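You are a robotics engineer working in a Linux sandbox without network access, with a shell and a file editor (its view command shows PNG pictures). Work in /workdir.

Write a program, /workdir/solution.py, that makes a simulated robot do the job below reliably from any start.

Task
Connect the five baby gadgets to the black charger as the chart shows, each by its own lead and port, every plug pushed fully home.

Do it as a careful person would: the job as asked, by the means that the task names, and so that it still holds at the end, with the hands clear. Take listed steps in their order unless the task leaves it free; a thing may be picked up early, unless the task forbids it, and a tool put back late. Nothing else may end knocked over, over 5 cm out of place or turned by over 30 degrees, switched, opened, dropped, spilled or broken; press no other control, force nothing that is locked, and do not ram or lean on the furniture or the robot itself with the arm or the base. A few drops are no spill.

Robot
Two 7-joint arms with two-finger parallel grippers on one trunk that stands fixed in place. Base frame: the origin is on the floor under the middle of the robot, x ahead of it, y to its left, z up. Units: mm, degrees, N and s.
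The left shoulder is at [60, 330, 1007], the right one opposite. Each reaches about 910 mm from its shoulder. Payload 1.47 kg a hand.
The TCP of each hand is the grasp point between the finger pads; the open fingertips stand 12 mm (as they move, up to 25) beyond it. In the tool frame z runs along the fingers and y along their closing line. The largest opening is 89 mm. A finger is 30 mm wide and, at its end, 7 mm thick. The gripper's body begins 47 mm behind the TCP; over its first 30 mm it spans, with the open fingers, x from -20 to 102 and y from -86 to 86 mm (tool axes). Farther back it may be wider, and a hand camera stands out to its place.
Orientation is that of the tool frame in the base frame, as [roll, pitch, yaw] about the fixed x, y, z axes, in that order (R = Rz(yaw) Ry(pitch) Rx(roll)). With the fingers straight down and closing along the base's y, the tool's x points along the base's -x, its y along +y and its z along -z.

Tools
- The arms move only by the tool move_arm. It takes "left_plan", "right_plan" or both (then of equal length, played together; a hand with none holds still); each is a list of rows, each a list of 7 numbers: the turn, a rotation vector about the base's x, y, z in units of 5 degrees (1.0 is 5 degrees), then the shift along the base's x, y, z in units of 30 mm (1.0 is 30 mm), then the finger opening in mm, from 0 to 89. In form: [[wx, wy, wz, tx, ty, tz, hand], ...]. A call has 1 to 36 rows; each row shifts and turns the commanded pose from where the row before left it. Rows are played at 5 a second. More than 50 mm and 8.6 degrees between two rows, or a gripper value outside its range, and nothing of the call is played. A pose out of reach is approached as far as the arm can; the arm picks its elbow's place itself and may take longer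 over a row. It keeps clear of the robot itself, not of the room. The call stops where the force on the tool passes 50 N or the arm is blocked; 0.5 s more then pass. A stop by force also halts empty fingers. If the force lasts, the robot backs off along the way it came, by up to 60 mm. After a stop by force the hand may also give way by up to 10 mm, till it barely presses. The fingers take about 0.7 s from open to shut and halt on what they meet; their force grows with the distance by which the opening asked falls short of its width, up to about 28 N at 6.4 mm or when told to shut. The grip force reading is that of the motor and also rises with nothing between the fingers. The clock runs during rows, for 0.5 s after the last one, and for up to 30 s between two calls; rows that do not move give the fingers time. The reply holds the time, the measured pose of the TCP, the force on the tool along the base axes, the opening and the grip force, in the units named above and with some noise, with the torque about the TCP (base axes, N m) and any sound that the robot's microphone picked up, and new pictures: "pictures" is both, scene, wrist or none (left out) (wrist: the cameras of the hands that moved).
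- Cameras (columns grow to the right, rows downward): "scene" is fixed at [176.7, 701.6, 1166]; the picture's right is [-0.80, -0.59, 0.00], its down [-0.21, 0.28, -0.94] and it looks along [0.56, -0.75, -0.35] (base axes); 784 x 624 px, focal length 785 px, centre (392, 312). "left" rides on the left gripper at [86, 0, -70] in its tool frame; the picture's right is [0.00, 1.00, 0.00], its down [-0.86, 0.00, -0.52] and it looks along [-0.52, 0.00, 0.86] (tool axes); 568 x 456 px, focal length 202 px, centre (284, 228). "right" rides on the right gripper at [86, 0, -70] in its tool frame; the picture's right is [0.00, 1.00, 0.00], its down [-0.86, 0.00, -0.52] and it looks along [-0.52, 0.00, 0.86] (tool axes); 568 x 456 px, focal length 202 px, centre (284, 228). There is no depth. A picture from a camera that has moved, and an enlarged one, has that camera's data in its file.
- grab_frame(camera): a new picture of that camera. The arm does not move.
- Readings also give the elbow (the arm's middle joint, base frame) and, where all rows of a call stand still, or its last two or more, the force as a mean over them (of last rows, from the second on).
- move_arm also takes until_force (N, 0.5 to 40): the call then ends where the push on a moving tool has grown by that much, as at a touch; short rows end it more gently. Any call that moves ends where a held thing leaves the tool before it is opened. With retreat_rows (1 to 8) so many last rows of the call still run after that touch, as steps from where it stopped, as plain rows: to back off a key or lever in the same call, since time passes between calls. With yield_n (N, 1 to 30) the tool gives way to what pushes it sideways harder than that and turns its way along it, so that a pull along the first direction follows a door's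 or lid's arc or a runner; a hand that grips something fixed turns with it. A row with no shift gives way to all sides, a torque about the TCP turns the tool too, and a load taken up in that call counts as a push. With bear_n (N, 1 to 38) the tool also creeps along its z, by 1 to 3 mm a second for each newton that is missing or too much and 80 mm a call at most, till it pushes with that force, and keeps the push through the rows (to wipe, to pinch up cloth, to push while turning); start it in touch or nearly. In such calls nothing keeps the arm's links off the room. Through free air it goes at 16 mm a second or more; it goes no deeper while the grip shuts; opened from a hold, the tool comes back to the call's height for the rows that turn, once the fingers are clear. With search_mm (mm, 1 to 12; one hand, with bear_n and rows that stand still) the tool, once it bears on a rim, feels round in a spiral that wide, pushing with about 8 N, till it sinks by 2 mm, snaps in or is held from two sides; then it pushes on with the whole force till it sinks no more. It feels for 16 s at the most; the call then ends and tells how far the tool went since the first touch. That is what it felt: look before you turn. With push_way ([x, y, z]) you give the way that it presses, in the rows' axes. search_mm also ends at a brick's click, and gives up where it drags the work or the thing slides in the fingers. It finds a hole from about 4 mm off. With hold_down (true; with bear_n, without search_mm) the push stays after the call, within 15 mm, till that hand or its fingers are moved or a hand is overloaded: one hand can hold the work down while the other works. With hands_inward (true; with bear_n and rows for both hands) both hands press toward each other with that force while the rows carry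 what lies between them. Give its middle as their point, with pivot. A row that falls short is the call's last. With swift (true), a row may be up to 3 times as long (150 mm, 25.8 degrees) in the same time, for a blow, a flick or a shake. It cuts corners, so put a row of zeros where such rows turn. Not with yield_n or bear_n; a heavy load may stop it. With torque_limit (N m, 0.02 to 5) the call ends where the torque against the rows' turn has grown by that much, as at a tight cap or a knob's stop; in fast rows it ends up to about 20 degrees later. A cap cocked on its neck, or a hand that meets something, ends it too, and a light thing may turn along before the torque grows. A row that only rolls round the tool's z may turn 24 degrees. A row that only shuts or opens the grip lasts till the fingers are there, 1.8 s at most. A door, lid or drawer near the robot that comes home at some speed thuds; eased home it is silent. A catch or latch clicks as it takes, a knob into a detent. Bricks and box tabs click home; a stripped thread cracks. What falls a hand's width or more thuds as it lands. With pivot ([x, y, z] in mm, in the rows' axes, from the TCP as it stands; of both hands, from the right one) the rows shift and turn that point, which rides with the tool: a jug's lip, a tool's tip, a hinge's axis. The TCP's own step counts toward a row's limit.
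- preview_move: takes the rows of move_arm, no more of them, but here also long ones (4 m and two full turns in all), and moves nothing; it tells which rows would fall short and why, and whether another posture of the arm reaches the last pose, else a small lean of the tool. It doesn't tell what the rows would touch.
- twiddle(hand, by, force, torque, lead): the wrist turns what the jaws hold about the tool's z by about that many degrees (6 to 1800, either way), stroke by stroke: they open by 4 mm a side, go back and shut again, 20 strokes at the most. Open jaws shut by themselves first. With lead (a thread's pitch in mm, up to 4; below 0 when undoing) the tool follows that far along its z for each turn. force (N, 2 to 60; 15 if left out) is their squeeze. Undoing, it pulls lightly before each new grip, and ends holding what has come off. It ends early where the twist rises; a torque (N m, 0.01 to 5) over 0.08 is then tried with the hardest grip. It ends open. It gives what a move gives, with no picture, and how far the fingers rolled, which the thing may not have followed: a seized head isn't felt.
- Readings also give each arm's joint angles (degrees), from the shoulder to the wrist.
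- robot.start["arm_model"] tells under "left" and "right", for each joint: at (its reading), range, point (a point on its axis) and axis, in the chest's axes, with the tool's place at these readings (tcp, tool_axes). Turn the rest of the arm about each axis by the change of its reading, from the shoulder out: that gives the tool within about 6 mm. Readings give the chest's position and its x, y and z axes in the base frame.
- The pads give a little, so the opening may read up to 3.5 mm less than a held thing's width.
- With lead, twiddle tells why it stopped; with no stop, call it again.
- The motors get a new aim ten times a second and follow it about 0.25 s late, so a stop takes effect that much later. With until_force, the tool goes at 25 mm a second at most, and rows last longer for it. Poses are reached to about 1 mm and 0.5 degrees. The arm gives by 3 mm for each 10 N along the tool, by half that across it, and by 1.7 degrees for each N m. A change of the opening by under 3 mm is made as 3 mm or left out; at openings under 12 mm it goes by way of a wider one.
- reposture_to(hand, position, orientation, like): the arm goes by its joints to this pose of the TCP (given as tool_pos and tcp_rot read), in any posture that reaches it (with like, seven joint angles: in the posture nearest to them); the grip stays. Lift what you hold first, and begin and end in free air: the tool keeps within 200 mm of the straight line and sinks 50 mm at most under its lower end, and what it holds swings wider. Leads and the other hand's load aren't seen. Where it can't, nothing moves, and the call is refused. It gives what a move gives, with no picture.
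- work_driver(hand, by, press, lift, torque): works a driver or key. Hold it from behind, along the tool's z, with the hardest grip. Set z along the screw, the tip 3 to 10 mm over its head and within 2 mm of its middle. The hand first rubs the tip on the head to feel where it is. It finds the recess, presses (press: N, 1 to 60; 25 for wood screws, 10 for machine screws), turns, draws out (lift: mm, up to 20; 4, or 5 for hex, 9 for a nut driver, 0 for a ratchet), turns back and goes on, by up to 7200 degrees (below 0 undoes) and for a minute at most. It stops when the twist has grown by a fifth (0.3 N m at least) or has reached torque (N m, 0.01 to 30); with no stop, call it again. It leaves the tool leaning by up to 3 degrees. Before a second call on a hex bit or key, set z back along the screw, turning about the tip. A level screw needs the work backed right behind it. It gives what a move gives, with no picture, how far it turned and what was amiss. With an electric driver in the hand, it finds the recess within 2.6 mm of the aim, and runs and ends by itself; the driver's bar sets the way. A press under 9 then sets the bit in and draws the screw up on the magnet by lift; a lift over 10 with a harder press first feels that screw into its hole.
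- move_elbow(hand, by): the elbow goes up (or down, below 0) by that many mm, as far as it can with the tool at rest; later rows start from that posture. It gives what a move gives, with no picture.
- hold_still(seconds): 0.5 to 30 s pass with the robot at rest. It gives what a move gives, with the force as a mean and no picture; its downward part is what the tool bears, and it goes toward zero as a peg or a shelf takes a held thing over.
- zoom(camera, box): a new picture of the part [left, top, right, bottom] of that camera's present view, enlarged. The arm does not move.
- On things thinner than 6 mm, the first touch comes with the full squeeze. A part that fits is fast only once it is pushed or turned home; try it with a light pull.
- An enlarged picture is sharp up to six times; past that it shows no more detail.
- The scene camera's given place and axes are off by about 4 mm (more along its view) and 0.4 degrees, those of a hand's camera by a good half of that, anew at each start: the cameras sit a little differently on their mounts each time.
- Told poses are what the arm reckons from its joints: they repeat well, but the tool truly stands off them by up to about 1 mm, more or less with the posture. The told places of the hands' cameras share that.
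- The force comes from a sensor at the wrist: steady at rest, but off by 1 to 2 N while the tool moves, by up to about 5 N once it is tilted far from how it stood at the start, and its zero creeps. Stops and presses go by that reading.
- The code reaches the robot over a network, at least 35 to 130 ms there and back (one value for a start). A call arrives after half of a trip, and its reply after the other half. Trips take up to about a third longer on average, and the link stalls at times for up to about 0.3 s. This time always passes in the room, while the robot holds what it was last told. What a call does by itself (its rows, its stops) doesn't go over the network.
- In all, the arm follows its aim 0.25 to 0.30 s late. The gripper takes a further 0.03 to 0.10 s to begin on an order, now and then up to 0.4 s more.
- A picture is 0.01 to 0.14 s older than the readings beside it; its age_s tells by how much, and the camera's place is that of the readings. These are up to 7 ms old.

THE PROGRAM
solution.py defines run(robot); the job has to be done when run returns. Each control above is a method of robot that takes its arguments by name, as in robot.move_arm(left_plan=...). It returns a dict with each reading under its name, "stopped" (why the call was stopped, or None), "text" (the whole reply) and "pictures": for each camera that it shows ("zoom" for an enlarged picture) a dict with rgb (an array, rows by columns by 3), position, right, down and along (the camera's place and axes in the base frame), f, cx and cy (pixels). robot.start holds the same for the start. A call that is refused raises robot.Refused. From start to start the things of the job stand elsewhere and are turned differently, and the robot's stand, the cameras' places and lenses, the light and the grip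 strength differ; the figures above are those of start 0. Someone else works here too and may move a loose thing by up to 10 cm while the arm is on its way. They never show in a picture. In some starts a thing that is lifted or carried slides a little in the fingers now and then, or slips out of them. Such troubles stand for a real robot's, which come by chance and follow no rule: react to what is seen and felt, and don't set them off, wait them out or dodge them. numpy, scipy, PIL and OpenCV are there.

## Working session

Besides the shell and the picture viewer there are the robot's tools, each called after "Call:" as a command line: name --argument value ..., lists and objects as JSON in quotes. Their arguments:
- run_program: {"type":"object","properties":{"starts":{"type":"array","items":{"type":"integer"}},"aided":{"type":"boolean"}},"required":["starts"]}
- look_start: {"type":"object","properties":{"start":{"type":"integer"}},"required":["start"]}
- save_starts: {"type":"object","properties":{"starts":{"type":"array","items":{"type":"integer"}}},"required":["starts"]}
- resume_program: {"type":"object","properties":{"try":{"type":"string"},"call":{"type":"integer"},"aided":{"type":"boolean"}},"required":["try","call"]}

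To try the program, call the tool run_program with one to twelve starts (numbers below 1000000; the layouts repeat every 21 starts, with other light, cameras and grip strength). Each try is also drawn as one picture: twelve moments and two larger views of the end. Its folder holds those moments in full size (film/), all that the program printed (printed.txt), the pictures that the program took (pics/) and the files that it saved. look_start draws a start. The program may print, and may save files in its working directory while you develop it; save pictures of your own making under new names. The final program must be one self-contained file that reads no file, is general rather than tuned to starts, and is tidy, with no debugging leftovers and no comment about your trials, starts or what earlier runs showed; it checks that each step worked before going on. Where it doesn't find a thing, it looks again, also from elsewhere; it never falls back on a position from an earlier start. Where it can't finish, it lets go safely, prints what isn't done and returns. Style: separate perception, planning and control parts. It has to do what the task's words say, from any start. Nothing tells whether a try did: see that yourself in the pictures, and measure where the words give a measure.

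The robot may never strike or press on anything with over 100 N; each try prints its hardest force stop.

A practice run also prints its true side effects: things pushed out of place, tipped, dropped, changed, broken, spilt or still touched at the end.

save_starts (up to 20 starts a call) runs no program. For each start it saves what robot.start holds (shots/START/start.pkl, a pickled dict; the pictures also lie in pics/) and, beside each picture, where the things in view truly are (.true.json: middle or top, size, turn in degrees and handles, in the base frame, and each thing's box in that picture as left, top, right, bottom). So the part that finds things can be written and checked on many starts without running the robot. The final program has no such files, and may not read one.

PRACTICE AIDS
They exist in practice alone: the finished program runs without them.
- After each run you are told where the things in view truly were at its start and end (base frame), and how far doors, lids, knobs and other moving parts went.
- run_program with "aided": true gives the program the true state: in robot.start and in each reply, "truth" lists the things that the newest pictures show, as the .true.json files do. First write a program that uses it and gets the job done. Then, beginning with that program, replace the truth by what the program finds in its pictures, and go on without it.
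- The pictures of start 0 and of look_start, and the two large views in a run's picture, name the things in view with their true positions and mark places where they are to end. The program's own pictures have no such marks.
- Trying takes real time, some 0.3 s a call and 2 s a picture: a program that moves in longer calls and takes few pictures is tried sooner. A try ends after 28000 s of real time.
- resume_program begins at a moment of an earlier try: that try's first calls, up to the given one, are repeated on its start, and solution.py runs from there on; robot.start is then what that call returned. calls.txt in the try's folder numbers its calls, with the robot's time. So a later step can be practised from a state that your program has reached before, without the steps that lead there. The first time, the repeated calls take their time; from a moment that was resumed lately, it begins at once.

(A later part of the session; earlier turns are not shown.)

```bash
cd /workdir && cat src/p3_planning.py
```

```text
# ---------------------------------------------------------------------------------------------
# Planning: what goes where, and in which order
# ---------------------------------------------------------------------------------------------

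CHARGER_HEIGHT = 74.0
GADGET_HEIGHT = 165.0
LOOP_DEPTH = 135.0
BURIED = 1.1


@dataclass(eq=False)
class Connection:
    """One plug and the socket that it belongs in."""
    colour: str
    size: str
    socket: Socket
    other_socket: Socket
    home: bool = False
    tries: int = 0
    setbacks: int = 0
    moves: int = 0
    failed_sweeps: list = field(default_factory=list)

    def __str__(self):
        return f"{self.size} {self.colour} plug"

    @property
    def seat(self):
        """Where the middle of the plug is once it is home."""
        return self.socket.position - (PLUG_LENGTH / 2, 0, 0)


@dataclass
class Bench:
    """The table's height and the row of sockets, from the robot's left to its right."""
    table: float
    sockets: list

    @property
    def ports(self):
        return [socket for socket in self.sockets if socket.kind == "port"]

    @property
    def gadgets(self):
        return [socket for socket in self.sockets if socket.kind != "port"]

    @property
    def middle(self):
        return (self.sockets[0].position[1] + self.sockets[-1].position[1]) / 2

    @property
    def line(self):
        """Slope and offset of the line along which most of the fronts stand."""
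        x, y, _ = np.transpose([socket.position for socket in self.gadgets])
        slope = np.median([(x[i] - x[k]) / (y[i] - y[k]) for i in range(len(x)) for k in range(i)])
        return slope, np.median(x - slope * y)

    @property
    def yaw(self):
        return -np.degrees(np.arctan(self.line[0]))

    def stands_out(self, socket):
        return np.polyval(self.line, socket.position[1]) - socket.position[0] > 2.5

    def face(self, y):
        """How far ahead the fronts of the gadgets stand."""
        x, ys, _ = np.transpose([socket.position for socket in self.sockets[::-1]])
        return np.interp(y, ys, x)

    def clearance(self, points):
        """The least distance by which points stay in front of the gadgets or above them."""
        x, y, z = np.transpose(points)
        over_charger = np.abs(y - self.ports[2].position[1]) < 3 * PORT_PITCH - 6
        top = self.table + np.where(over_charger, CHARGER_HEIGHT, GADGET_HEIGHT)
        return np.maximum(self.face(y) - x, z - top).min()


def assign_sockets(chart, bench):
    """The ten connections that the chart asks for; None if its names can't be told apart."""
    likeness = np.array([[word_likeness(word, socket.label) for socket in bench.gadgets] for _, word in chart])
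    rows, columns = linear_sum_assignment(-likeness)
    note("likeness", columns, (100 * likeness[rows, columns]).round())  #DEV
    if np.sort(likeness[rows, columns])[1] < 0.6:
        return None
    connections = []
    for (colour, _), port, column in zip(chart, bench.ports, columns):
        gadget = bench.gadgets[column]
        connections += [Connection(colour, "large", port, gadget), Connection(colour, "small", gadget, port)]
    return connections


def cable_bow(seat, end, length, end_is_loose):
    """How a cable that leaves a socket will lie; a loose far end is dragged along if need be."""
    share = np.linspace(0, 1, 50)[:, None]
    weights = (1 - share) ** (3, 2, 1, 0) * share ** (0, 1, 2, 3) * (1, 3, 3, 1)
    out = np.array([-1.0, 0.0])
    arrival = np.array([-0.4, 0.5 * np.sign(seat[1] - end[1])]) if end_is_loose else out

    def bow(reach, to):
        return weights @ [seat, seat + reach * out, to + reach * arrival, to]

    def span(points):
        return np.linalg.norm(np.diff(points, axis=0), axis=1).sum() + 8

    lure = np.array([min(end[0], seat[0] - LOOP_DEPTH), seat[1]])
    while end_is_loose and span(bow(130, end)) > length and np.linalg.norm(lure - end) > 20:
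        end = end + 8 * unit(lure - end)
    return min((bow(reach, end) for reach in range(100, 260, 10)), key=lambda points: abs(span(points) - length))


def seen_from(plug, points):
    """How far points on the table lie ahead of a plug and to its left."""
    return ((points - plug[:2]) @ frame(yaw=plug[3])[:2, :2]).T


def crowding(plug, points):
    """How much each point is in the way of the fingers that take a plug, from 0 to 1."""
    x, y = seen_from(plug, points)
    return np.exp(-(np.maximum(np.abs(x - 3) - 22, 0) ** 2 + np.maximum(np.abs(y) - 12, 0) ** 2) / 20 ** 2)


class Forecast:
    """Foresees how the cables will lie, to find the order that buries the fewest plugs under them.

    Throughout, done is the set of connections that are open now and will have been made by then.
    """

    def __init__(self, loose, connections, table_map, bench, lengths):
        self.loose, self.table_map, self.bench, self.lengths = loose, table_map, bench, lengths
        self.partner = {a: b for a in connections for b in connections if a.colour == b.colour and a is not b}
        self.ends = {colour: frozenset(c for c in connections if c.colour == colour) for colour in LEAD_COLOURS}
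        for name in ("cable", "place", "hindrance", "best"):
            setattr(self, name, lru_cache(maxsize=None)(getattr(self, name)))
        self.order = self.best(frozenset())[1]
        note("order", *[f"{c.size[0]}{c.colour[0]}:{self.trouble(c, frozenset(self.order[:i])):.1f}" for i, c in enumerate(self.order)])  #DEV

    def cable(self, colour, done):
        if not done:
            return self.table_map.points(colour)[::3]
        first = min(done, key=str)
        other = self.partner[first]
        is_loose = other in self.loose and other not in done
        return cable_bow(first.seat[:2], (self.loose[other].pose if is_loose else other.seat)[:2],
                         self.lengths[colour], is_loose)

    def place(self, connection, partner_done):
        if not partner_done:
            return self.loose[connection].pose
        behind, end = self.cable(connection.colour, frozenset([self.partner[connection]]))[-2:]
        return np.array([*end, 0, np.degrees(np.arctan2(*(end - behind)[::-1])), 0, 0])

    def hindrance(self, connection, partner_done, colour, done):
        """A cable hinders most where it hangs from a socket, and when both its ends are fast."""
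        points = self.cable(colour, done)
        plugged = sum(end.home or end in done for end in self.ends[colour])
        hanging = np.clip((110 - self.bench.face(points[:, 1]) + points[:, 0]) / 40, 0, 1) * (plugged > 0)
        weight = (0.4, 0.8, 1.3)[plugged] + 2 * hanging
        return np.max(weight * crowding(self.place(connection, partner_done), points), initial=0)

    def trouble(self, connection, done):
        partner_done = self.partner[connection] in done
        plug = self.place(connection, partner_done)
        cost = np.clip((52 - self.bench.face(plug[1]) + plug[0]) / 15, 0, 1)
        cost += 0.002 * np.linalg.norm(plug[:2] - self.loose[connection].pose[:2])
        cost += 0.02 * sum(all(end.home or end in done for end in ends) for ends in self.ends.values())
        cost += 0.5 * connection.setbacks * (not done)
        for colour in set(LEAD_COLOURS) - {connection.colour}:
            hindrance = self.hindrance(connection, partner_done, colour, done & self.ends[colour])
            cost += min(hindrance, BURIED) + 0.1 * hindrance
        return cost

    def best(self, done):
        options = [(self.trouble(c, done) + self.best(done | {c})[0], [c] + self.best(done | {c})[1])
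                   for c in self.loose if c not in done]
        return min(options, key=lambda option: option[0], default=(0.0, []))

    def in_the_way(self):
        """A plug that the next connection would bury, and that had better be moved aside first."""
        first = self.order[0]
        for connection in self.order[1:]:
            before, after = (self.hindrance(connection, False, first.colour, frozenset(done)) for done in ([], [first]))
            if connection.colour != first.colour and after > max(BURIED, before + 0.3) and connection.moves < 2:
                return connection
        return None

    def free_place(self, connection):
        """How far to shift a plug so that it lies free until its turn comes."""
        plug, partner = self.loose[connection].pose, self.partner[connection]
        stages = [frozenset(self.order[:count]) for count in range(self.order.index(connection) + 1)]
        others = np.concatenate([self.cable(colour, done) for colour, ends in self.ends.items()
                                 for done in {stage & ends for stage in stages} if colour != connection.colour])
        anchor = (self.loose[partner].pose if partner in self.loose else partner.seat)[:2]
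        tether = max(np.linalg.norm(plug[:2] - anchor), self.lengths[connection.colour] - 70)

        def drawback(shift):
            place = shifted(plug, *shift)
            depth = self.bench.face(place[1]) - place[0]
            return (np.max(crowding(place, others), initial=0) + max(70 - depth, 0, depth - 165) / 15
                    + max(np.linalg.norm(place[:2] - anchor) - tether, 0) / 30 + 0.002 * np.hypot(*shift))

        return min(((x, y) for x in range(-105, 106, 15) for y in range(-120, 121, 15)), key=drawback)


# ---------------------------------------------------------------------------------------------
# Planning: grasps and paths
# ---------------------------------------------------------------------------------------------

SHOULDER = np.array([60.0, 330.0])
WRIST_BEHIND_HAND = 245.0
WRIST_REACH = 715.0
# The hand leans back from the gadgets, which are taller than the charger.
GRASP_TILT = {"large": 4.0, "small": 12.0}
PLUG_STICKS_OUT = 4.5
CARRY_HEIGHT = 92.0
STAND_OFF = 30.0


@dataclass
class Grasp:
    """A hand's pose round a plug. With a sweep, the fingers come down that far ahead and slide back."""
    pose: np.ndarray
    opening: float
    sweep: float
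    landing_opening: float
    cost: float

    @property
    def landing(self):
        return advanced(self.pose, self.sweep)


def raised(pose, by):
    """The pose, lifted the way that the hand leans sideways."""
    return shifted(pose, *(by * frame(yaw=pose[3], roll=pose[5])[:3, 2]))


def hand_hull(opening):
    """The outermost points of a hand, in its own frame; the first four are its fingertips' corners."""
    half = opening / 2
    profile = [(15, half + 7, -FINGER_REACH), (15, half + 18, 20), (12, half + 28, 28), (12, half + 37, 35),
               (12, 0.5 * half + 50, 38), (12, 0.6 * half + 57, 41), (20, 53, 47), (20, 53, 110)]
    points = [(fore * x, side * y, z) for x, y, z in profile for fore in (1, -1) for side in (1, -1)]
    return np.array(points + [(x, side * 20, z) for x, z in ((58, 80), (-108, 63)) for side in (1, -1)], float)


def lowest_point(pose, opening):
    return transform(frame(*pose), hand_hull(opening))[:, 2].min()


def pose_around(plug, opening, tilt, lean, floor):
    """The hand's pose with the plug between its fingers and their lowest corner at floor."""
    front = transform(frame(tilt=tilt), (FINGER_HALF_WIDTH, 0, -FINGER_REACH))
    leaning = frame(*plug[:4], 0, lean)
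    pose = pose_of(leaning @ frame(PLUG_LENGTH / 2 - PLUG_STICKS_OUT - front[0], 0, -front[2], tilt=tilt), plug[3])
    return raised(pose, (floor - lowest_point(pose, opening)) / leaning[2, 2])


def plan_grasp(plug, shape, tilt, bench, others, shunned=()):
    """The best way to put the fingers round a plug, clear of the gadgets and of the other leads.

    others are points on those leads; shunned are the sweeps that have come to nothing before.
    """
    x, y = seen_from(plug, others)
    middle = PLUG_LENGTH / 2 - PLUG_STICKS_OUT - FINGER_HALF_WIDTH
    options = []
    for lean in (0, 4, -4, 8, -8, 12, -12, 16, -16):
        for play in (12, 8, 5):
            opening = shape.width + play + 6 * abs(np.sin(np.radians(lean)))
            pose = pose_around(plug, opening, tilt, lean, bench.table)
            for sweep in (0, 16, 28, 40, 50, 62, 76):
                landing_opening = opening if sweep < 50 else 0.0
                hull = [transform(frame(*advanced(pose, ahead)), hand_hull(opening)) for ahead in (0, sweep)]
                if bench.clearance(np.concatenate(hull)) < 2.5:
                    continue
                along = x - middle - sweep
                under = (np.abs(along) < FINGER_HALF_WIDTH + 2) & (np.abs(y) < landing_opening / 2 + FINGER_THICKNESS + 2)
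                on_tip = (along > 0) & (x < PLUG_LENGTH / 2 + 18) & (np.abs(y) < 8)
                cost = (0.5 * abs(lean) + 0.2 * (12 - play) + 1.5 * (sweep > 0) + 0.02 * sweep
                        + 1.0 * np.sqrt(np.sum(under | on_tip)) + 4 * sum(abs(sweep - s) < 14 for s in shunned))
                options.append(Grasp(pose, opening, sweep, landing_opening, cost))
    return min(options, key=lambda grasp: grasp.cost, default=None)


def other_leads(table_map, colour):
    return np.concatenate([table_map.points(other) for other in LEAD_COLOURS if other != colour])


def plug_in_socket(position, yaw, gap):
    """The frame of a plug that is lined up with a socket, with that gap before its body."""
    return frame(*position, yaw) @ frame(-PLUG_LENGTH / 2 - gap)


def unwound_yaw(connection, yaw):
    """The plug's yaw, counted so that turning it to zero lays its cable in a plain bow."""
    side = np.sign(connection.socket.position[1] - connection.other_socket.position[1])
    return unwrap(yaw, 45 * side)


def strain(side, pose):
    """How hard an arm finds a pose: 0 where it is easy, about 1 and more at its limits."""
    wrist = transform(frame(*pose), (0, 0, WRIST_BEHIND_HAND))[:2] - SHOULDER * [1, side]
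    last_joint = side * (pose[3] - np.degrees(np.arctan2(wrist[1], wrist[0]))) - 180
    return max(np.linalg.norm(wrist) - WRIST_REACH + 50, 0) / 50 + max(abs(last_joint) - 170, 0) / 40


def ways_to_reach(poses):
    """(side, whole turns added to each yaw) for doing these poses in a row, the easiest first."""
    ways = [(sum(strain(side, shifted(pose, yaw=turn)) for pose in poses)
             - 1e-4 * side * np.mean([pose[1] for pose in poses]), side, turn)
            for side in (1, -1) for turn in (-360, 0, 360)]
    return [(side, turn) for cost, side, turn in sorted(ways) if cost < 2 * len(poses)]


def carry_path(start, goal, bench):
    """From near the table up, over what is plugged in already, and down to the goal."""
    def above(pose):
        return np.array([min(pose[0], bench.face(pose[1]) - 80), pose[1], bench.table + CARRY_HEIGHT, *pose[3:]])

    return [above(start), above(goal), goal]


def feeling_pattern():
    """Offsets (aside, up) at which to try a socket, the likeliest first."""
    grid = [(0.6 * i, 0.6 * k) for i in range(-2, 3) for k in range(-3, 4)]
    return sorted(grid, key=lambda offset: np.hypot(1.7 * offset[0], offset[1] - 0.01))
```

```bash
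cd /workdir && cat src/p1_perception.py src/p2_scene.py
```

```text
# ---------------------------------------------------------------------------------------------
# Perception: pictures and outlines
# ---------------------------------------------------------------------------------------------

# Hue, half width of the hue window, least saturation.
LEAD_COLOURS = {"yellow": (46, 12, 0.62), "red": (0, 13, 0.55), "green": (116, 30, 0.30),
                "blue": (220, 18, 0.33), "purple": (282, 32, 0.28)}
# Mixes of red, green and blue that are high on a lead of that colour and low on all around it.
COLOUR_CONTRAST = {"yellow": (0.1, 0.9, -1.0), "red": (1.0, -1.0, 0.0), "green": (-0.8, 1.0, -0.2),
                   "blue": (-0.8, -0.2, 1.0), "purple": (0.2, -1.0, 0.8)}


@dataclass
class View:
    """A picture with the frames of its camera and of the hand that carries it."""
    rgb: np.ndarray
    camera: np.ndarray
    hand: np.ndarray
    focal: float
    centre: np.ndarray

    @classmethod
    def from_picture(cls, picture, correction):
        told = np.eye(4)
        axes = np.column_stack([picture["right"], picture["down"], picture["along"]])
        told[:3, :3] = Rotation.from_matrix(axes).as_matrix()
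        told[:3, 3] = picture["position"]
        hand = told @ np.linalg.inv(CAMERA_MOUNT)
        return cls(np.asarray(picture["rgb"]), hand @ correction @ CAMERA_MOUNT, hand,
                   float(picture["f"]), np.array([picture["cx"], picture["cy"]], float))

    @property
    def eye(self):
        return self.camera[:3, 3]

    def from_hand(self):
        """The same view, in the hand's own frame."""
        return View(self.rgb, np.linalg.inv(self.hand) @ self.camera, np.eye(4), self.focal, self.centre)

    def depth(self, points):
        return (np.asarray(points, float) - self.eye) @ self.camera[:3, 2]

    def project(self, points):
        local = (np.asarray(points, float) - self.eye) @ self.camera[:3, :3]
        return self.centre + self.focal * local[..., :2] / np.maximum(local[..., 2:], 1.0)

    def shows(self, points, margin=2):
        pixels = self.project(points)
        return np.all((pixels > margin) & (pixels < PICTURE_SIZE - margin), axis=-1)

    def ray(self, pixels):
        slopes = (np.asarray(pixels, float) - self.centre) / self.focal
        return slopes @ self.camera[:3, :2].T + self.camera[:3, 2]

    def on_plane(self, pixels, axis, level):
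        """Where the pixels' rays meet the plane on which the given coordinate equals level."""
        rays = self.ray(pixels)
        return self.eye + rays * ((level - self.eye[axis]) / rays[..., axis])[..., None]

    def smooth(self, sigma=0.9):
        return cv2.GaussianBlur(self.rgb.astype(np.float32), (0, 0), sigma)


def sample(image, pixels):
    spots = (pixels - 0.5).astype(np.float32)
    return cv2.remap(image, spots[..., 0], spots[..., 1], cv2.INTER_LINEAR, borderMode=cv2.BORDER_REPLICATE)


def triangulate(sightings):
    """The point nearest to the rays of (view, pixel) pairs."""
    across = [np.eye(3) - np.outer(ray, ray) for ray in (unit(v.ray(pixel)) for v, pixel in sightings)]
    return np.linalg.solve(sum(across), sum(a @ v.eye for a, (v, _) in zip(across, sightings)))


def colour_masks(rgb, leniency=1.0):
    hue, saturation, value = cv2.split(cv2.cvtColor(rgb.astype(np.float32) / 255, cv2.COLOR_RGB2HSV))
    masks = {}
    for colour, (middle, window, least) in LEAD_COLOURS.items():
        masks[colour] = ((np.abs(unwrap(hue, middle) - middle) < window) & (saturation > least * leniency)
                         & (saturation * value > 0.2 * least * leniency))
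    return masks


def colour_field(view, colour):
    """An image that steps down at the outline of a plug of that colour."""
    rgb = view.smooth(1.2)
    return rgb @ np.float32(COLOUR_CONTRAST[colour]) / (0.5 * rgb.max(axis=2) + 50)


def darkness_field(view):
    return -np.log(view.smooth(1.2).max(axis=2) + 40)


def match_edges(view, image, points, tangents, outward, reach):
    """Looks across each model edge for the image's steepest step down, within reach (mm)."""
    pixels = view.project(points)
    along = unit(view.project(points + 0.1 * tangents) - pixels)
    normals = np.stack([-along[:, 1], along[:, 0]], axis=1)
    normals *= np.sign(np.sum((view.project(points + 0.1 * outward) - pixels) * normals, axis=1))[:, None]
    scale = view.focal / view.depth(points)
    offsets = np.linspace(-reach, reach, 81)[None, :] * scale[:, None]
    profiles = sample(image, pixels[:, None] + normals[:, None] * offsets[..., None])
    drop = -np.gradient(profiles, axis=1) / (offsets[:, 1:2] - offsets[:, :1])
    best = np.argmax(drop * (1 - 0.4 * np.linspace(-1, 1, 81) ** 2), axis=1)
    rows = np.arange(len(best))
    strength = drop[rows, best] * (view.shows(points, 4) & (best > 0) & (best < 80))
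    weights = np.clip(strength / max(0.5 * np.percentile(strength, 80), 0.008) - 0.25, 0, 1)
    return pixels + normals * offsets[rows, best][:, None], normals / scale[:, None], weights


def fit_outline(edges_from, views, images, pose, spread, reaches, start=None):
    """Fits a rigid body's pose to its outline in the views, staying within about spread of pose.

    edges_from(eye) gives the body's outline as seen from there, in the body's frame. Returns the
    pose and the share of the outline that the pictures bear out.
    """
    expected = np.asarray(pose, float)
    pose = expected if start is None else start
    for reach in reaches:
        body = frame(*pose)
        matches = []
        for view, image in zip(views, images):
            points, tangents, outward = edges_from(transform(np.linalg.inv(body), view.eye))
            matches.append((view, points, *match_edges(view, image, transform(body, points),
                                                       tangents @ body[:3, :3].T, outward @ body[:3, :3].T, reach)))

        def gaps(candidate):
            moved = frame(*candidate)
            return np.concatenate([np.sum((view.project(transform(moved, points)) - found) * normals, axis=1)
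                                   for view, points, found, normals, _ in matches])

        weights = np.concatenate([match[-1] for match in matches])
        for _ in range(4):
            gap = gaps(pose)
            trust = weights / (1 + (gap / (0.2 * reach)) ** 2) / 0.4 ** 2
            slope = np.column_stack([(gaps(pose + step) - gap) / 0.01 for step in 0.01 * np.eye(6)])
            prior = 1 / np.asarray(spread, float) ** 2
            pose = pose - np.linalg.solve(slope.T @ (slope * trust[:, None]) + np.diag(prior),
                                          slope.T @ (trust * gap) + prior * (pose - expected))
    return pose, float(np.mean(np.exp(-(gaps(pose) / 0.35) ** 2) * (weights > 0.2)))


def points_along(segments, count):
    """Spreads points over (start, end, outward) segments; gives them with tangents and outward ways."""
    start, end, outward = (np.repeat(np.array(part, float), count, axis=0) for part in zip(*segments))
    share = np.tile((np.arange(count) + 0.5) / count, len(segments))[:, None]
    return start + share * (end - start), unit(end - start), outward


def finger_outline(opening):
    """The edges that the two wide open fingers show to their own camera."""
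    segments = []
    for side in (1, -1):
        pad, end = side * opening / 2, -10.4
        back = pad + side * FINGER_THICKNESS
        segments += [((-15, pad + 3 * side, end), (-15, pad + 6 * side, end), (0, 0, -1)),
                     ((-15, back, end + 7), (-15, back, end + 1), (0, side, 0)),
                     ((10, pad, end - 1), (-11, pad, end - 1), (0, -side, 0)),
                     ((15.4, pad, end + 28), (15.4, pad, end + 7), (0, -side, 0))]
    return lambda eye: points_along(segments, 12)


def plug_outline(shape):
    """The outline of a plug's body, a box with rounded edges."""
    half = np.array([PLUG_LENGTH, shape.width, shape.height]) / 2 - PLUG_ROUNDING

    def edges_from(eye):
        segments = []
        for axis, run in enumerate(np.eye(3)):
            first, second = np.eye(3)[[(axis + 1) % 3, (axis + 2) % 3]]
            for a, b in ((first, second), (first, -second), (-first, second), (-first, -second)):
                middle = (a + b) * half
                for normal in unit(np.cross(run, middle - eye)) * np.array([[1], [-1]]):
                    if normal @ a >= 0 and normal @ b >= 0:
                        centre = middle + PLUG_ROUNDING * normal
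                        segments.append((centre - run * half, centre + run * half, normal))
        return points_along(segments, 16)
    return edges_from


def socket_outline(kind):
    """The rim of a socket's opening, in a frame whose x runs into it."""
    wide, high = np.array(SOCKET_SIZE[kind]) / 2
    if kind == "round":
        turn = np.radians(np.arange(0, 361, 30))
        corners = np.column_stack([0 * turn, wide * np.cos(turn), high * np.sin(turn)])
    else:
        corners = np.array([(0, wide, high), (0, -wide, high), (0, -wide, -high), (0, wide, -high), (0, wide, high)])
    segments = [(a, b, unit(a + b)) for a, b in zip(corners, corners[1:])]
    return lambda eye: points_along(segments, 48 // len(segments))


def camera_correction(view, opening):
    """How a hand's camera sits off its told place, from the fingers in its picture; None if unclear."""
    view = view.from_hand()
    image = darkness_field(view)
    fits = [fit_outline(finger_outline(opening), [view], [image], np.zeros(6), (4, 3, 4, 0.2, 0.05, 0.2),
                        (3, 2, 1, 0.8), start=np.array([0, 0, height, 0, 0, 0.0])) for height in (-3, 0, 3)]
    pose, support = max(fits, key=lambda fit: fit[1])
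    return np.linalg.inv(frame(*pose)) if support > 0.55 else None


# ---------------------------------------------------------------------------------------------
# Perception: leads and plugs
# ---------------------------------------------------------------------------------------------

WOOD = np.float32([150, 126, 90])


@dataclass
class Sighting:
    """A plug as it lies on the table."""
    colour: str
    pose: np.ndarray
    breadth: float


class TableMap:
    """Where each lead lies, from above, at one cell a millimetre."""

    def __init__(self, views, table, low, high):
        self.table = table
        self.origin = np.array(low, float)
        xs, ys = np.meshgrid(np.arange(low[0], high[0]), np.arange(low[1], high[1]), indexing="ij")
        points = np.stack([xs, ys, np.full(xs.shape, table + 5.0)], axis=-1)
        distance = np.array([np.where(view.shows(points), view.depth(points) / view.focal
                                      * np.linalg.norm(points - view.eye, axis=-1), np.inf) for view in views])
        self.views, self.source = views, distance.argmin(axis=0)
        self.rgb = np.zeros((*xs.shape, 3), np.float32)
        for index, view in enumerate(views):
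            part = (self.source == index) & np.isfinite(distance[index])
            if part.any():
                blur = max(0.5, 0.4 * view.focal / (view.eye[2] - table))
                colours = sample(view.smooth(blur), view.project(points))[part]
                self.rgb[part] = colours * WOOD / np.median(colours, axis=0)
        self.masks = colour_masks(self.rgb)
        for colour, mask in self.masks.items():
            _, labels, stats, _ = cv2.connectedComponentsWithStats(mask.astype(np.uint8))
            self.masks[colour] = mask & (stats[:, cv2.CC_STAT_AREA] > 20)[labels]

    def points(self, colour):
        return np.argwhere(self.masks[colour]) + self.origin

    def shadows(self, sighting, point):
        """Whether the sighting is where a thing held up at that point shows in the map."""
        return any(np.linalg.norm(view.on_plane(view.project(point), 2, self.table + 5)[:2] - sighting.pose[:2]) < 18
                   for view in self.views if view.shows(point))

    def shows(self, colour, point):
        """Whether any of the pictures has that colour at a point of the room."""
        return any(colour_masks(sample(view.smooth(1.5), view.project(point)[None, None]), 0.8)[colour].any()
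                   for view in self.views if view.shows(point))

    def cover(self, mask, centre, yaw, along, across):
        """The share of a rectangle, given in axes at centre turned by yaw, that the mask covers."""
        u, v = np.meshgrid(np.arange(*along), np.arange(*across))
        cells = transform(frame(*centre, 0, yaw), np.stack([u, v, 0 * u], axis=-1))[..., :2] - self.origin
        return float(cv2.remap(mask.astype(np.float32), cells[..., 1].astype(np.float32),
                               cells[..., 0].astype(np.float32), cv2.INTER_LINEAR).mean())

    def plugs(self, colour):
        """Every plug of that colour: a stout patch with a cable at one end."""
        mask = self.masks[colour]
        others = np.any([m for c, m in self.masks.items() if c != colour], axis=0)
        bridged = cv2.morphologyEx(mask.astype(np.uint8), cv2.MORPH_CLOSE, disc(15)) > 0
        solid = cv2.morphologyEx((mask | (bridged & others)).astype(np.uint8), cv2.MORPH_CLOSE, disc(3))
        for contour in cv2.findContours(solid, cv2.RETR_CCOMP, cv2.CHAIN_APPROX_SIMPLE)[0]:
            if cv2.contourArea(contour) < 450:
                cv2.drawContours(solid, [contour], -1, 1, -1)
        count, labels, stats, _ = cv2.connectedComponentsWithStats(cv2.morphologyEx(solid, cv2.MORPH_OPEN, disc(11)))
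        found = []
        for label in range(1, count):
            if not 200 < stats[label, cv2.CC_STAT_AREA] < 1300:
                continue
            cells = np.argwhere(labels == label)
            spread, axes = np.linalg.eigh(np.cov(cells.T))
            centre = cells.mean(axis=0) + self.origin
            yaw = np.degrees(np.arctan2(axes[1, 1], axes[0, 1]))
            half = np.sqrt(3 * spread[1])
            if self.cover(solid, centre, yaw, (half + 4, half + 22), (-7, 8)) > \
                    self.cover(solid, centre, yaw, (-half - 22, -half - 4), (-7, 8)):
                yaw += 180
            pose = np.array([*centre, self.table + PLUG_THICKNESS / 2, unwrap(yaw, 0), 0, 0])
            found.append(Sighting(colour, pose, np.sqrt(12 * spread[0])))
        return found


def table_height(left, right):
    """The level at which the leads in two pictures, taken side by side, fall on one another."""
    masks = [colour_masks(view.smooth(0.6)) for view in (left, right)]
    levels = np.arange(right.eye[2] - 520, right.eye[2] - 200)
    agreement = np.zeros(len(levels))
    for colour in LEAD_COLOURS:
        stout = [cv2.GaussianBlur(mask[colour].astype(np.float32), (0, 0), 2.0) ** 2 for mask in masks]
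        rows, columns = np.nonzero(stout[0] > 0.1)
        pixels = np.column_stack([columns, rows])[None] + 0.5
        for index, level in enumerate(levels if len(rows) else ()):
            points = left.on_plane(pixels, 2, level)
            agreement[index] += np.sum(stout[0][rows, columns] * right.shows(points)
                                       * sample(stout[1], right.project(points)))
    return levels[agreement.argmax()] - PLUG_THICKNESS / 2 if agreement.max() > 20 else None


def fit_lying_plug(views, sighting):
    """The shape and exact pose of a plug near the sighting, and how well the pictures bear it out."""
    images = [colour_field(view, sighting.colour) for view in views]
    x, y, z, yaw, _, _ = sighting.pose
    fits = []
    for shape in (Shape(size, on_side) for size in PLUG_WIDTH for on_side in (False, True)):
        resting = (x, y, z + (shape.height - PLUG_THICKNESS) / 2, yaw, 0, 0)
        fits.append((shape, *fit_outline(plug_outline(shape), views, images, resting,
                                         (8, 8, 1.5, 15, 3, 6), (5, 3, 2, 1.2, 0.8))))
    note("  fits", *[f"{u:.2f} {s.size[0]}{int(s.on_side)} {p.round(1).tolist()}" for s, p, u in sorted(fits, key=lambda fit: -fit[2])[:2]])  #DEV
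    return max(fits, key=lambda fit: fit[2] - 0.05 * fit[0].on_side)


def fit_held_plug(view, colour, shape, expected, square):
    """A gripped plug's pose in the hand; it is looked for more widely if it isn't as expected."""
    views, images = [view.from_hand()], [colour_field(view, colour)]
    yaw, roll = (0.4, 1.0) if square else (1.0, 5.0)
    pose, support = fit_outline(plug_outline(shape), views, images, expected,
                                (0.7, 0.6, 0.6, yaw, 1.2, roll), (2.5, 1.5, 1, 0.7))
    if support < 0.5:
        starts = [shifted(expected, x=x, z=z, tilt=tilt)
                  for x in (-10, -5, 0, 5, 10) for z in (0, -3) for tilt in (-12, 0, 12)]
        other, better = max((fit_outline(plug_outline(shape), views, images, start, (4, 0.6, 2, yaw, 8, roll),
                                         (3, 2, 1, 0.7)) for start in starts), key=lambda fit: fit[1])
        note("  wide fit", pose, support, other, better)  #DEV
        if better > support + 0.1:
            return other, better
    return pose, support


def lies_across(view, colour, shape, pose):
    """Whether another lead hides part of a plug, and so lies on top of it."""
    corners = np.array([(x, y, z) for x in (-0.4, 0.6) for y in (-0.35, 0.35) for z in (0, 0.4)])
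    corners = transform(frame(*pose), corners * (PLUG_LENGTH, shape.width, shape.height))
    inside = np.zeros(view.rgb.shape[:2], np.uint8)
    cv2.fillConvexPoly(inside, cv2.convexHull(view.project(corners).astype(np.int32)), 1)
    others = np.any([mask for c, mask in colour_masks(view.smooth(1.5)).items() if c != colour], axis=0)
    return others[inside > 0].sum() > 0.06 * inside.sum()


# ---------------------------------------------------------------------------------------------
# Perception: sockets, labels and the chart
# ---------------------------------------------------------------------------------------------

@dataclass(eq=False)
class Socket:
    position: np.ndarray
    kind: str
    label: np.ndarray = None


def dark_spots(view, table):
    """Small dark patches on a plain ground that would be the size of a socket at its height."""
    value = view.smooth(0.7).max(axis=2)
    scale = view.focal / (view.eye[2] - table) / 1.25
    ground = cv2.morphologyEx(value, cv2.MORPH_CLOSE, np.ones((int(11 * scale) | 1,) * 2, np.uint8))
    darkness = 1 - value / np.maximum(ground, 1)
    dark = ((darkness > 0.4) & (ground > 50)).astype(np.uint8)
    count, labels, stats, centres = cv2.connectedComponentsWithStats(dark)
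    spots = []
    for label in range(1, count):
        left, top, wide, high, area = stats[label]
        point = view.on_plane(centres[label] + 0.5, 2, table + SOCKET_HEIGHT)
        scale = view.focal / max(view.depth(point), 1)
        rim = int(2.5 * scale) + 2
        if min(left, top) < rim or left + wide + rim > value.shape[1] or top + high + rim > value.shape[0]:
            continue
        if not (4.5 < wide / scale < 17 and 1.2 < high / scale < 10 and area > 0.5 * wide * high):
            continue
        box = np.s_[top - rim:top + high + rim, left - rim:left + wide + rim]
        own = (labels[box] == label).astype(np.uint8)
        ring = cv2.dilate(own, disc(2 * rim)) > cv2.dilate(own, disc(rim))
        if np.mean(darkness[box][ring] > 0.3) < 0.04:
            spots.append((centres[label] + 0.5, point, wide / scale, high / scale))
    return spots


def find_sockets(views, table):
    """The sockets that two or more of the views agree on, from the robot's left to its right."""
    spots = [(view, *spot) for view in views for spot in dark_spots(view, table)]
    sockets = []
    while spots:
        near = [np.linalg.norm(spot[2] - spots[0][2]) < 10 for spot in spots]
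        group = [spot for spot, close in zip(spots, near) if close]
        spots = [spot for spot, close in zip(spots, near) if not close]
        if np.ptp([spot[0].eye[1] for spot in group]) < 50:
            continue
        position = triangulate([spot[:2] for spot in group])
        if abs(position[2] - table - SOCKET_HEIGHT) > 7:
            continue
        view, _, _, wide, high = min(group, key=lambda spot: abs(spot[0].eye[1] - position[1]))
        kind = "round" if wide < 1.65 * high else "port" if wide > 11.3 else "flat"
        sockets.append(Socket(position, kind, face_text(view, position)))
    return sorted(sockets, key=lambda socket: -socket.position[1])


def refine_socket(view, socket, yaw):
    """The socket's exact place on its gadget's face, or None if the picture doesn't show it there."""
    image = darkness_field(view)
    for aside in (0, 4, -4, 8, -8):
        expected = (*(socket.position + (0, aside, 0)), yaw, 0, 0)
        pose, support = fit_outline(socket_outline(socket.kind), [view], [image], expected,
                                    (0.05, 3, 2, 0.05, 0.05, 0.05), (2.5, 1.5, 0.8, 0.6))
        note("  socket", aside, pose[:3] - socket.position, support)  #DEV
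        if support > 0.55:
            return pose[:3]
    return None


def ink_of(picture):
    """How strongly each pixel belongs to dark writing."""
    grey = picture.max(axis=2)
    return 1 - grey / np.maximum(cv2.morphologyEx(grey, cv2.MORPH_CLOSE, np.ones((15, 15), np.uint8)), 1)


def cropped_word(ink):
    strokes = np.abs(np.diff(ink, axis=1)).sum(axis=1)
    rows = np.flatnonzero(strokes >= 0.45 * strokes.max())
    peaks = ink[rows[0]:rows[-1] + 1].max(axis=0)
    columns = np.flatnonzero(peaks >= 0.55 * np.percentile(peaks, 80))
    return ink[max(rows[0] - 4, 0):rows[-1] + 5, columns[0]:columns[-1] + 1]


def face_text(view, position):
    """The strip of a gadget's face that bears its name."""
    across, up = np.meshgrid(np.arange(48, -48, -0.3), np.arange(34, 9, -0.3))
    return ink_of(sample(view.smooth(0.5), view.project(position + np.stack([0 * up, across, up], axis=-1))))


def word_likeness(word, strip):
    """How well a word from the chart matches somewhere on a strip, at whatever size."""
    scores = [0.0]
    for width in np.arange(0.6, 0.92, 0.008) * strip.shape[1]:
        for stretch in (0.85, 1.0, 1.15):
            height = min(stretch * width * word.shape[0] / word.shape[1], strip.shape[0])
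            template = cv2.resize(word, (int(width), max(int(height), 1)))
            scores.append(cv2.matchTemplate(strip, template, cv2.TM_CCOEFF_NORMED).max())
    return max(scores)


def read_chart(view):
    """The chart's rows from the top: each lead's colour and its gadget's name. None if unclear."""
    rgb = view.smooth(0.6)
    value = rgb.max(axis=2)
    paper = (value - rgb.min(axis=2) < 0.33 * value) & (value > 0.55 * np.percentile(value, 90))
    bars = []
    for colour, mask in colour_masks(rgb, 0.85).items():
        count, labels, stats, _ = cv2.connectedComponentsWithStats(mask.astype(np.uint8))
        best = None
        for label in np.flatnonzero((stats[:, 2] > 50) & (stats[:, 2] > 4 * stats[:, 3])):
            own = (labels == label).astype(np.uint8)
            ring = cv2.dilate(own, disc(9)) > cv2.dilate(own, disc(5))
            if label and paper[ring].mean() > 0.55 and (best is None or stats[label, 4] > stats[best, 4]):
                best = label
        if best is None:
            return None
        pixels = np.argwhere(labels == best)[:, ::-1] + 0.5
        first, last = pixels[:, 0].min(), pixels[:, 0].max()
        ends = [(end, pixels[np.abs(pixels[:, 0] - end) < 0.08 * (last - first), 1].mean()) for end in (last, first)]
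        bars.append((colour, ends))
    # The hand cameras ride upside down, so the chart's top row is the picture's lowest.
    bars.sort(key=lambda bar: -bar[1][0][1])
    flat = np.float32([(end, 0.27 * row) for row in range(len(bars)) for end in (0, 1)])
    seen = np.float32([end for _, ends in bars for end in ends])
    homography, _ = cv2.findHomography(flat, seen)
    if homography is None or np.abs(cv2.perspectiveTransform(flat[None], homography) - seen).max() > 4:
        return None
    rows = []
    for row, (colour, _) in enumerate(bars):
        patch = np.stack(np.meshgrid(np.arange(1.03, 2.09, 0.004), 0.27 * row + np.arange(-0.15, 0.06, 0.004)), -1)
        rows.append((colour, cropped_word(ink_of(sample(rgb, cv2.perspectiveTransform(patch, homography))))))
    return rows
```

```bash
cd /workdir && ls runs/ && cat lg.sh dev.py x1.py && ls runs/012_* | head -60
```

```text
003_start0
004_start0
005_start0
006_start0
007_start0
008_start0
009_start13
009_start14
009_start18
009_start2
009_start4
009_start5
009_start7
009_start8
010_start0
010_start4
011_start0
012_start0
012_start12
012_start13
012_start19
012_start4
012_start5
#!/bin/bash
# usage: lg.sh run from_call to_call [extra grep -v]
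awk -v a=$2 -v b=$3 '{n=substr($1,2)+0} n>=a && n<=b' runs/$1/log.txt | grep -v "dump\|checkpoint\|@ before${4:+\\|$4}" | sed -E 's/np.float64\(([0-9.-]{1,5})[0-9]*\)/\1/g; s/array//g; s/ +/ /g; s/stopped in row [0-9]+ \((left|right) hand\): //; s/the force on the tool changed by as much as.*/UF/; s/Grasp\(pose=//; s/landing_opening/lo/; s/\[ /[/g' | cut -c1-230
from util import L,glob,bgr,mont
import json,time,pickle
import sys
for _f in sorted(glob.glob('src/p[0-9]*.py')): exec(compile(open(_f).read(),_f,'exec'))
np.set_printoptions(suppress=True,linewidth=170,precision=2)
def truth(s):
    T={}
    for f in glob.glob(f'shots/{s%21}/pics/*.true.json'):
        for t in json.load(open(f))['things']: T[t['name']]=t
    return T
PAL=dict(red=(0,0,255),yellow=(0,255,255),green=(0,255,0),blue=(255,80,0),purple=(255,0,255))
def drawmap(m,k=1):
    a=np.ascontiguousarray(m.rgb[...,::-1].astype(np.uint8)); b=np.zeros_like(a)
    for c in PAL: b[m.masks[c]]=PAL[c]
    b=cv2.resize(b,None,fx=k,fy=k,interpolation=0); a=cv2.resize(a,None,fx=k,fy=k)
    for c in PAL:
        for s in m.plugs(c):
            u=(s.pose[:2]-m.origin)[::-1]*k; d=np.array([np.sin(np.radians(s.pose[3])),np.cos(np.radians(s.pose[3]))])*25*k
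            cv2.arrowedLine(b,tuple(u.astype(int)),tuple((u+d).astype(int)),(255,255,255),1)
    return a[::-1,::-1].copy(),b[::-1,::-1].copy()
def note(*a): pass
def dump(*a,**k): pass
def _un(o):
    if isinstance(o,list): return [_un(x) for x in o]
    if isinstance(o,dict):
        d={k:_un(v) for k,v in o.items() if k!='_c'}
        if o.get('_c')=='View': d['rgb']=cv2.imdecode(d['rgb'],1)
        if '_c' in o:
            x=object.__new__(globals()[o['_c']]); vars(x).update(d); return x
        return d
    return o
def D(run,n=None):
    if n is not None: run=glob.glob(f'runs/{run}*/d{n:03d}_*.pkl')[0]
    return _un(L(run))
def up(v,gamma=1):
    im=v.rgb[::-1,::-1,::-1].copy()
    return im if gamma==1 else (255*(im/255.)**gamma).astype(np.uint8)
def overlay(v,edges,pose,col=(255,255,255),im=None):
    im=up(v,0.75) if im is None else im
    B=frame(*pose); P=edges(transform(np.linalg.inv(B),v.eye))[0]
    for u in PICTURE_SIZE-v.project(transform(B,P))-0.5: cv2.circle(im,tuple(np.round(u*16).astype(int)),14,col,-1,cv2.LINE_AA,4)
    return im
def _run(robot):
    job = Job(robot); restore(job)
    arm = min(job.arms.values(), key=lambda a: a.read("grip_width"))
    arm.opening = 0.0
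    v = arm.look(); arm.pose = pose_of(v.hand, arm.pose[3])
    p0 = arm.pose.copy()
    note("start", p0, arm.read("grip_width"))
    for dy, dz in [(0,0),(0.7,0),(-0.7,0),(1.4,0),(-1.4,0),(2.1,0),(-2.1,0),(0,0.7),(0,-0.7),(0,1.4),(0,-1.4),(0,2.1),(0,-2.1),(0,-2.8),(0,2.8)]:
        a = shifted(p0, y=dy, z=dz)
        arm.move(a, pace=CREEP, settle=3); f0 = arm.read("ft_force")
        out=[]
        for d in (3.5, 5):
            arm.move(shifted(a, x=d), pace=CREEP, settle=3)
            out += [d, (arm.measured(p0[3]) - p0)[:3], arm.read("ft_force") - f0]
        note("probe", dy, dz, *out)
        arm.move(a, pace=CREEP)
    v = arm.look(); note("back", pose_of(v.hand, arm.pose[3]) - arm.pose)
runs/012_start0:
calls.txt
d001_cal.pkl
d002_cal.pkl
d003_row.pkl
d004_row.pkl
d005_chart.pkl
d006_survey.pkl
d007_lying.pkl
d008_held.pkl
d009_held.pkl
d010_survey.pkl
d011_lying.pkl
d012_held.pkl
d013_held.pkl
d014_survey.pkl
d015_lying.pkl
d016_held.pkl
d017_held.pkl
d018_missed.pkl
d019_held.pkl
d020_missed.pkl
d021_survey.pkl
d022_lying.pkl
d023_held.pkl
d024_held.pkl
d025_missed.pkl
d026_held.pkl
d027_survey.pkl
d028_lying.pkl
d029_held.pkl
d030_held.pkl
d031_missed.pkl
d032_held.pkl
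d033_missed.pkl
d034_survey.pkl
d035_lying.pkl
d036_held.pkl
d037_held.pkl
d038_missed.pkl
d039_held.pkl
d040_missed.pkl
d041_survey.pkl
d042_lying.pkl
d043_held.pkl
d044_held.pkl
d045_missed.pkl
d046_held.pkl
d047_missed.pkl
d048_survey.pkl
d049_lying.pkl
d050_held.pkl
d051_held.pkl
d052_missed.pkl
d053_held.pkl
d054_survey.pkl
d055_lying.pkl
d056_held.pkl
d057_held.pkl
d058_survey.pkl
```

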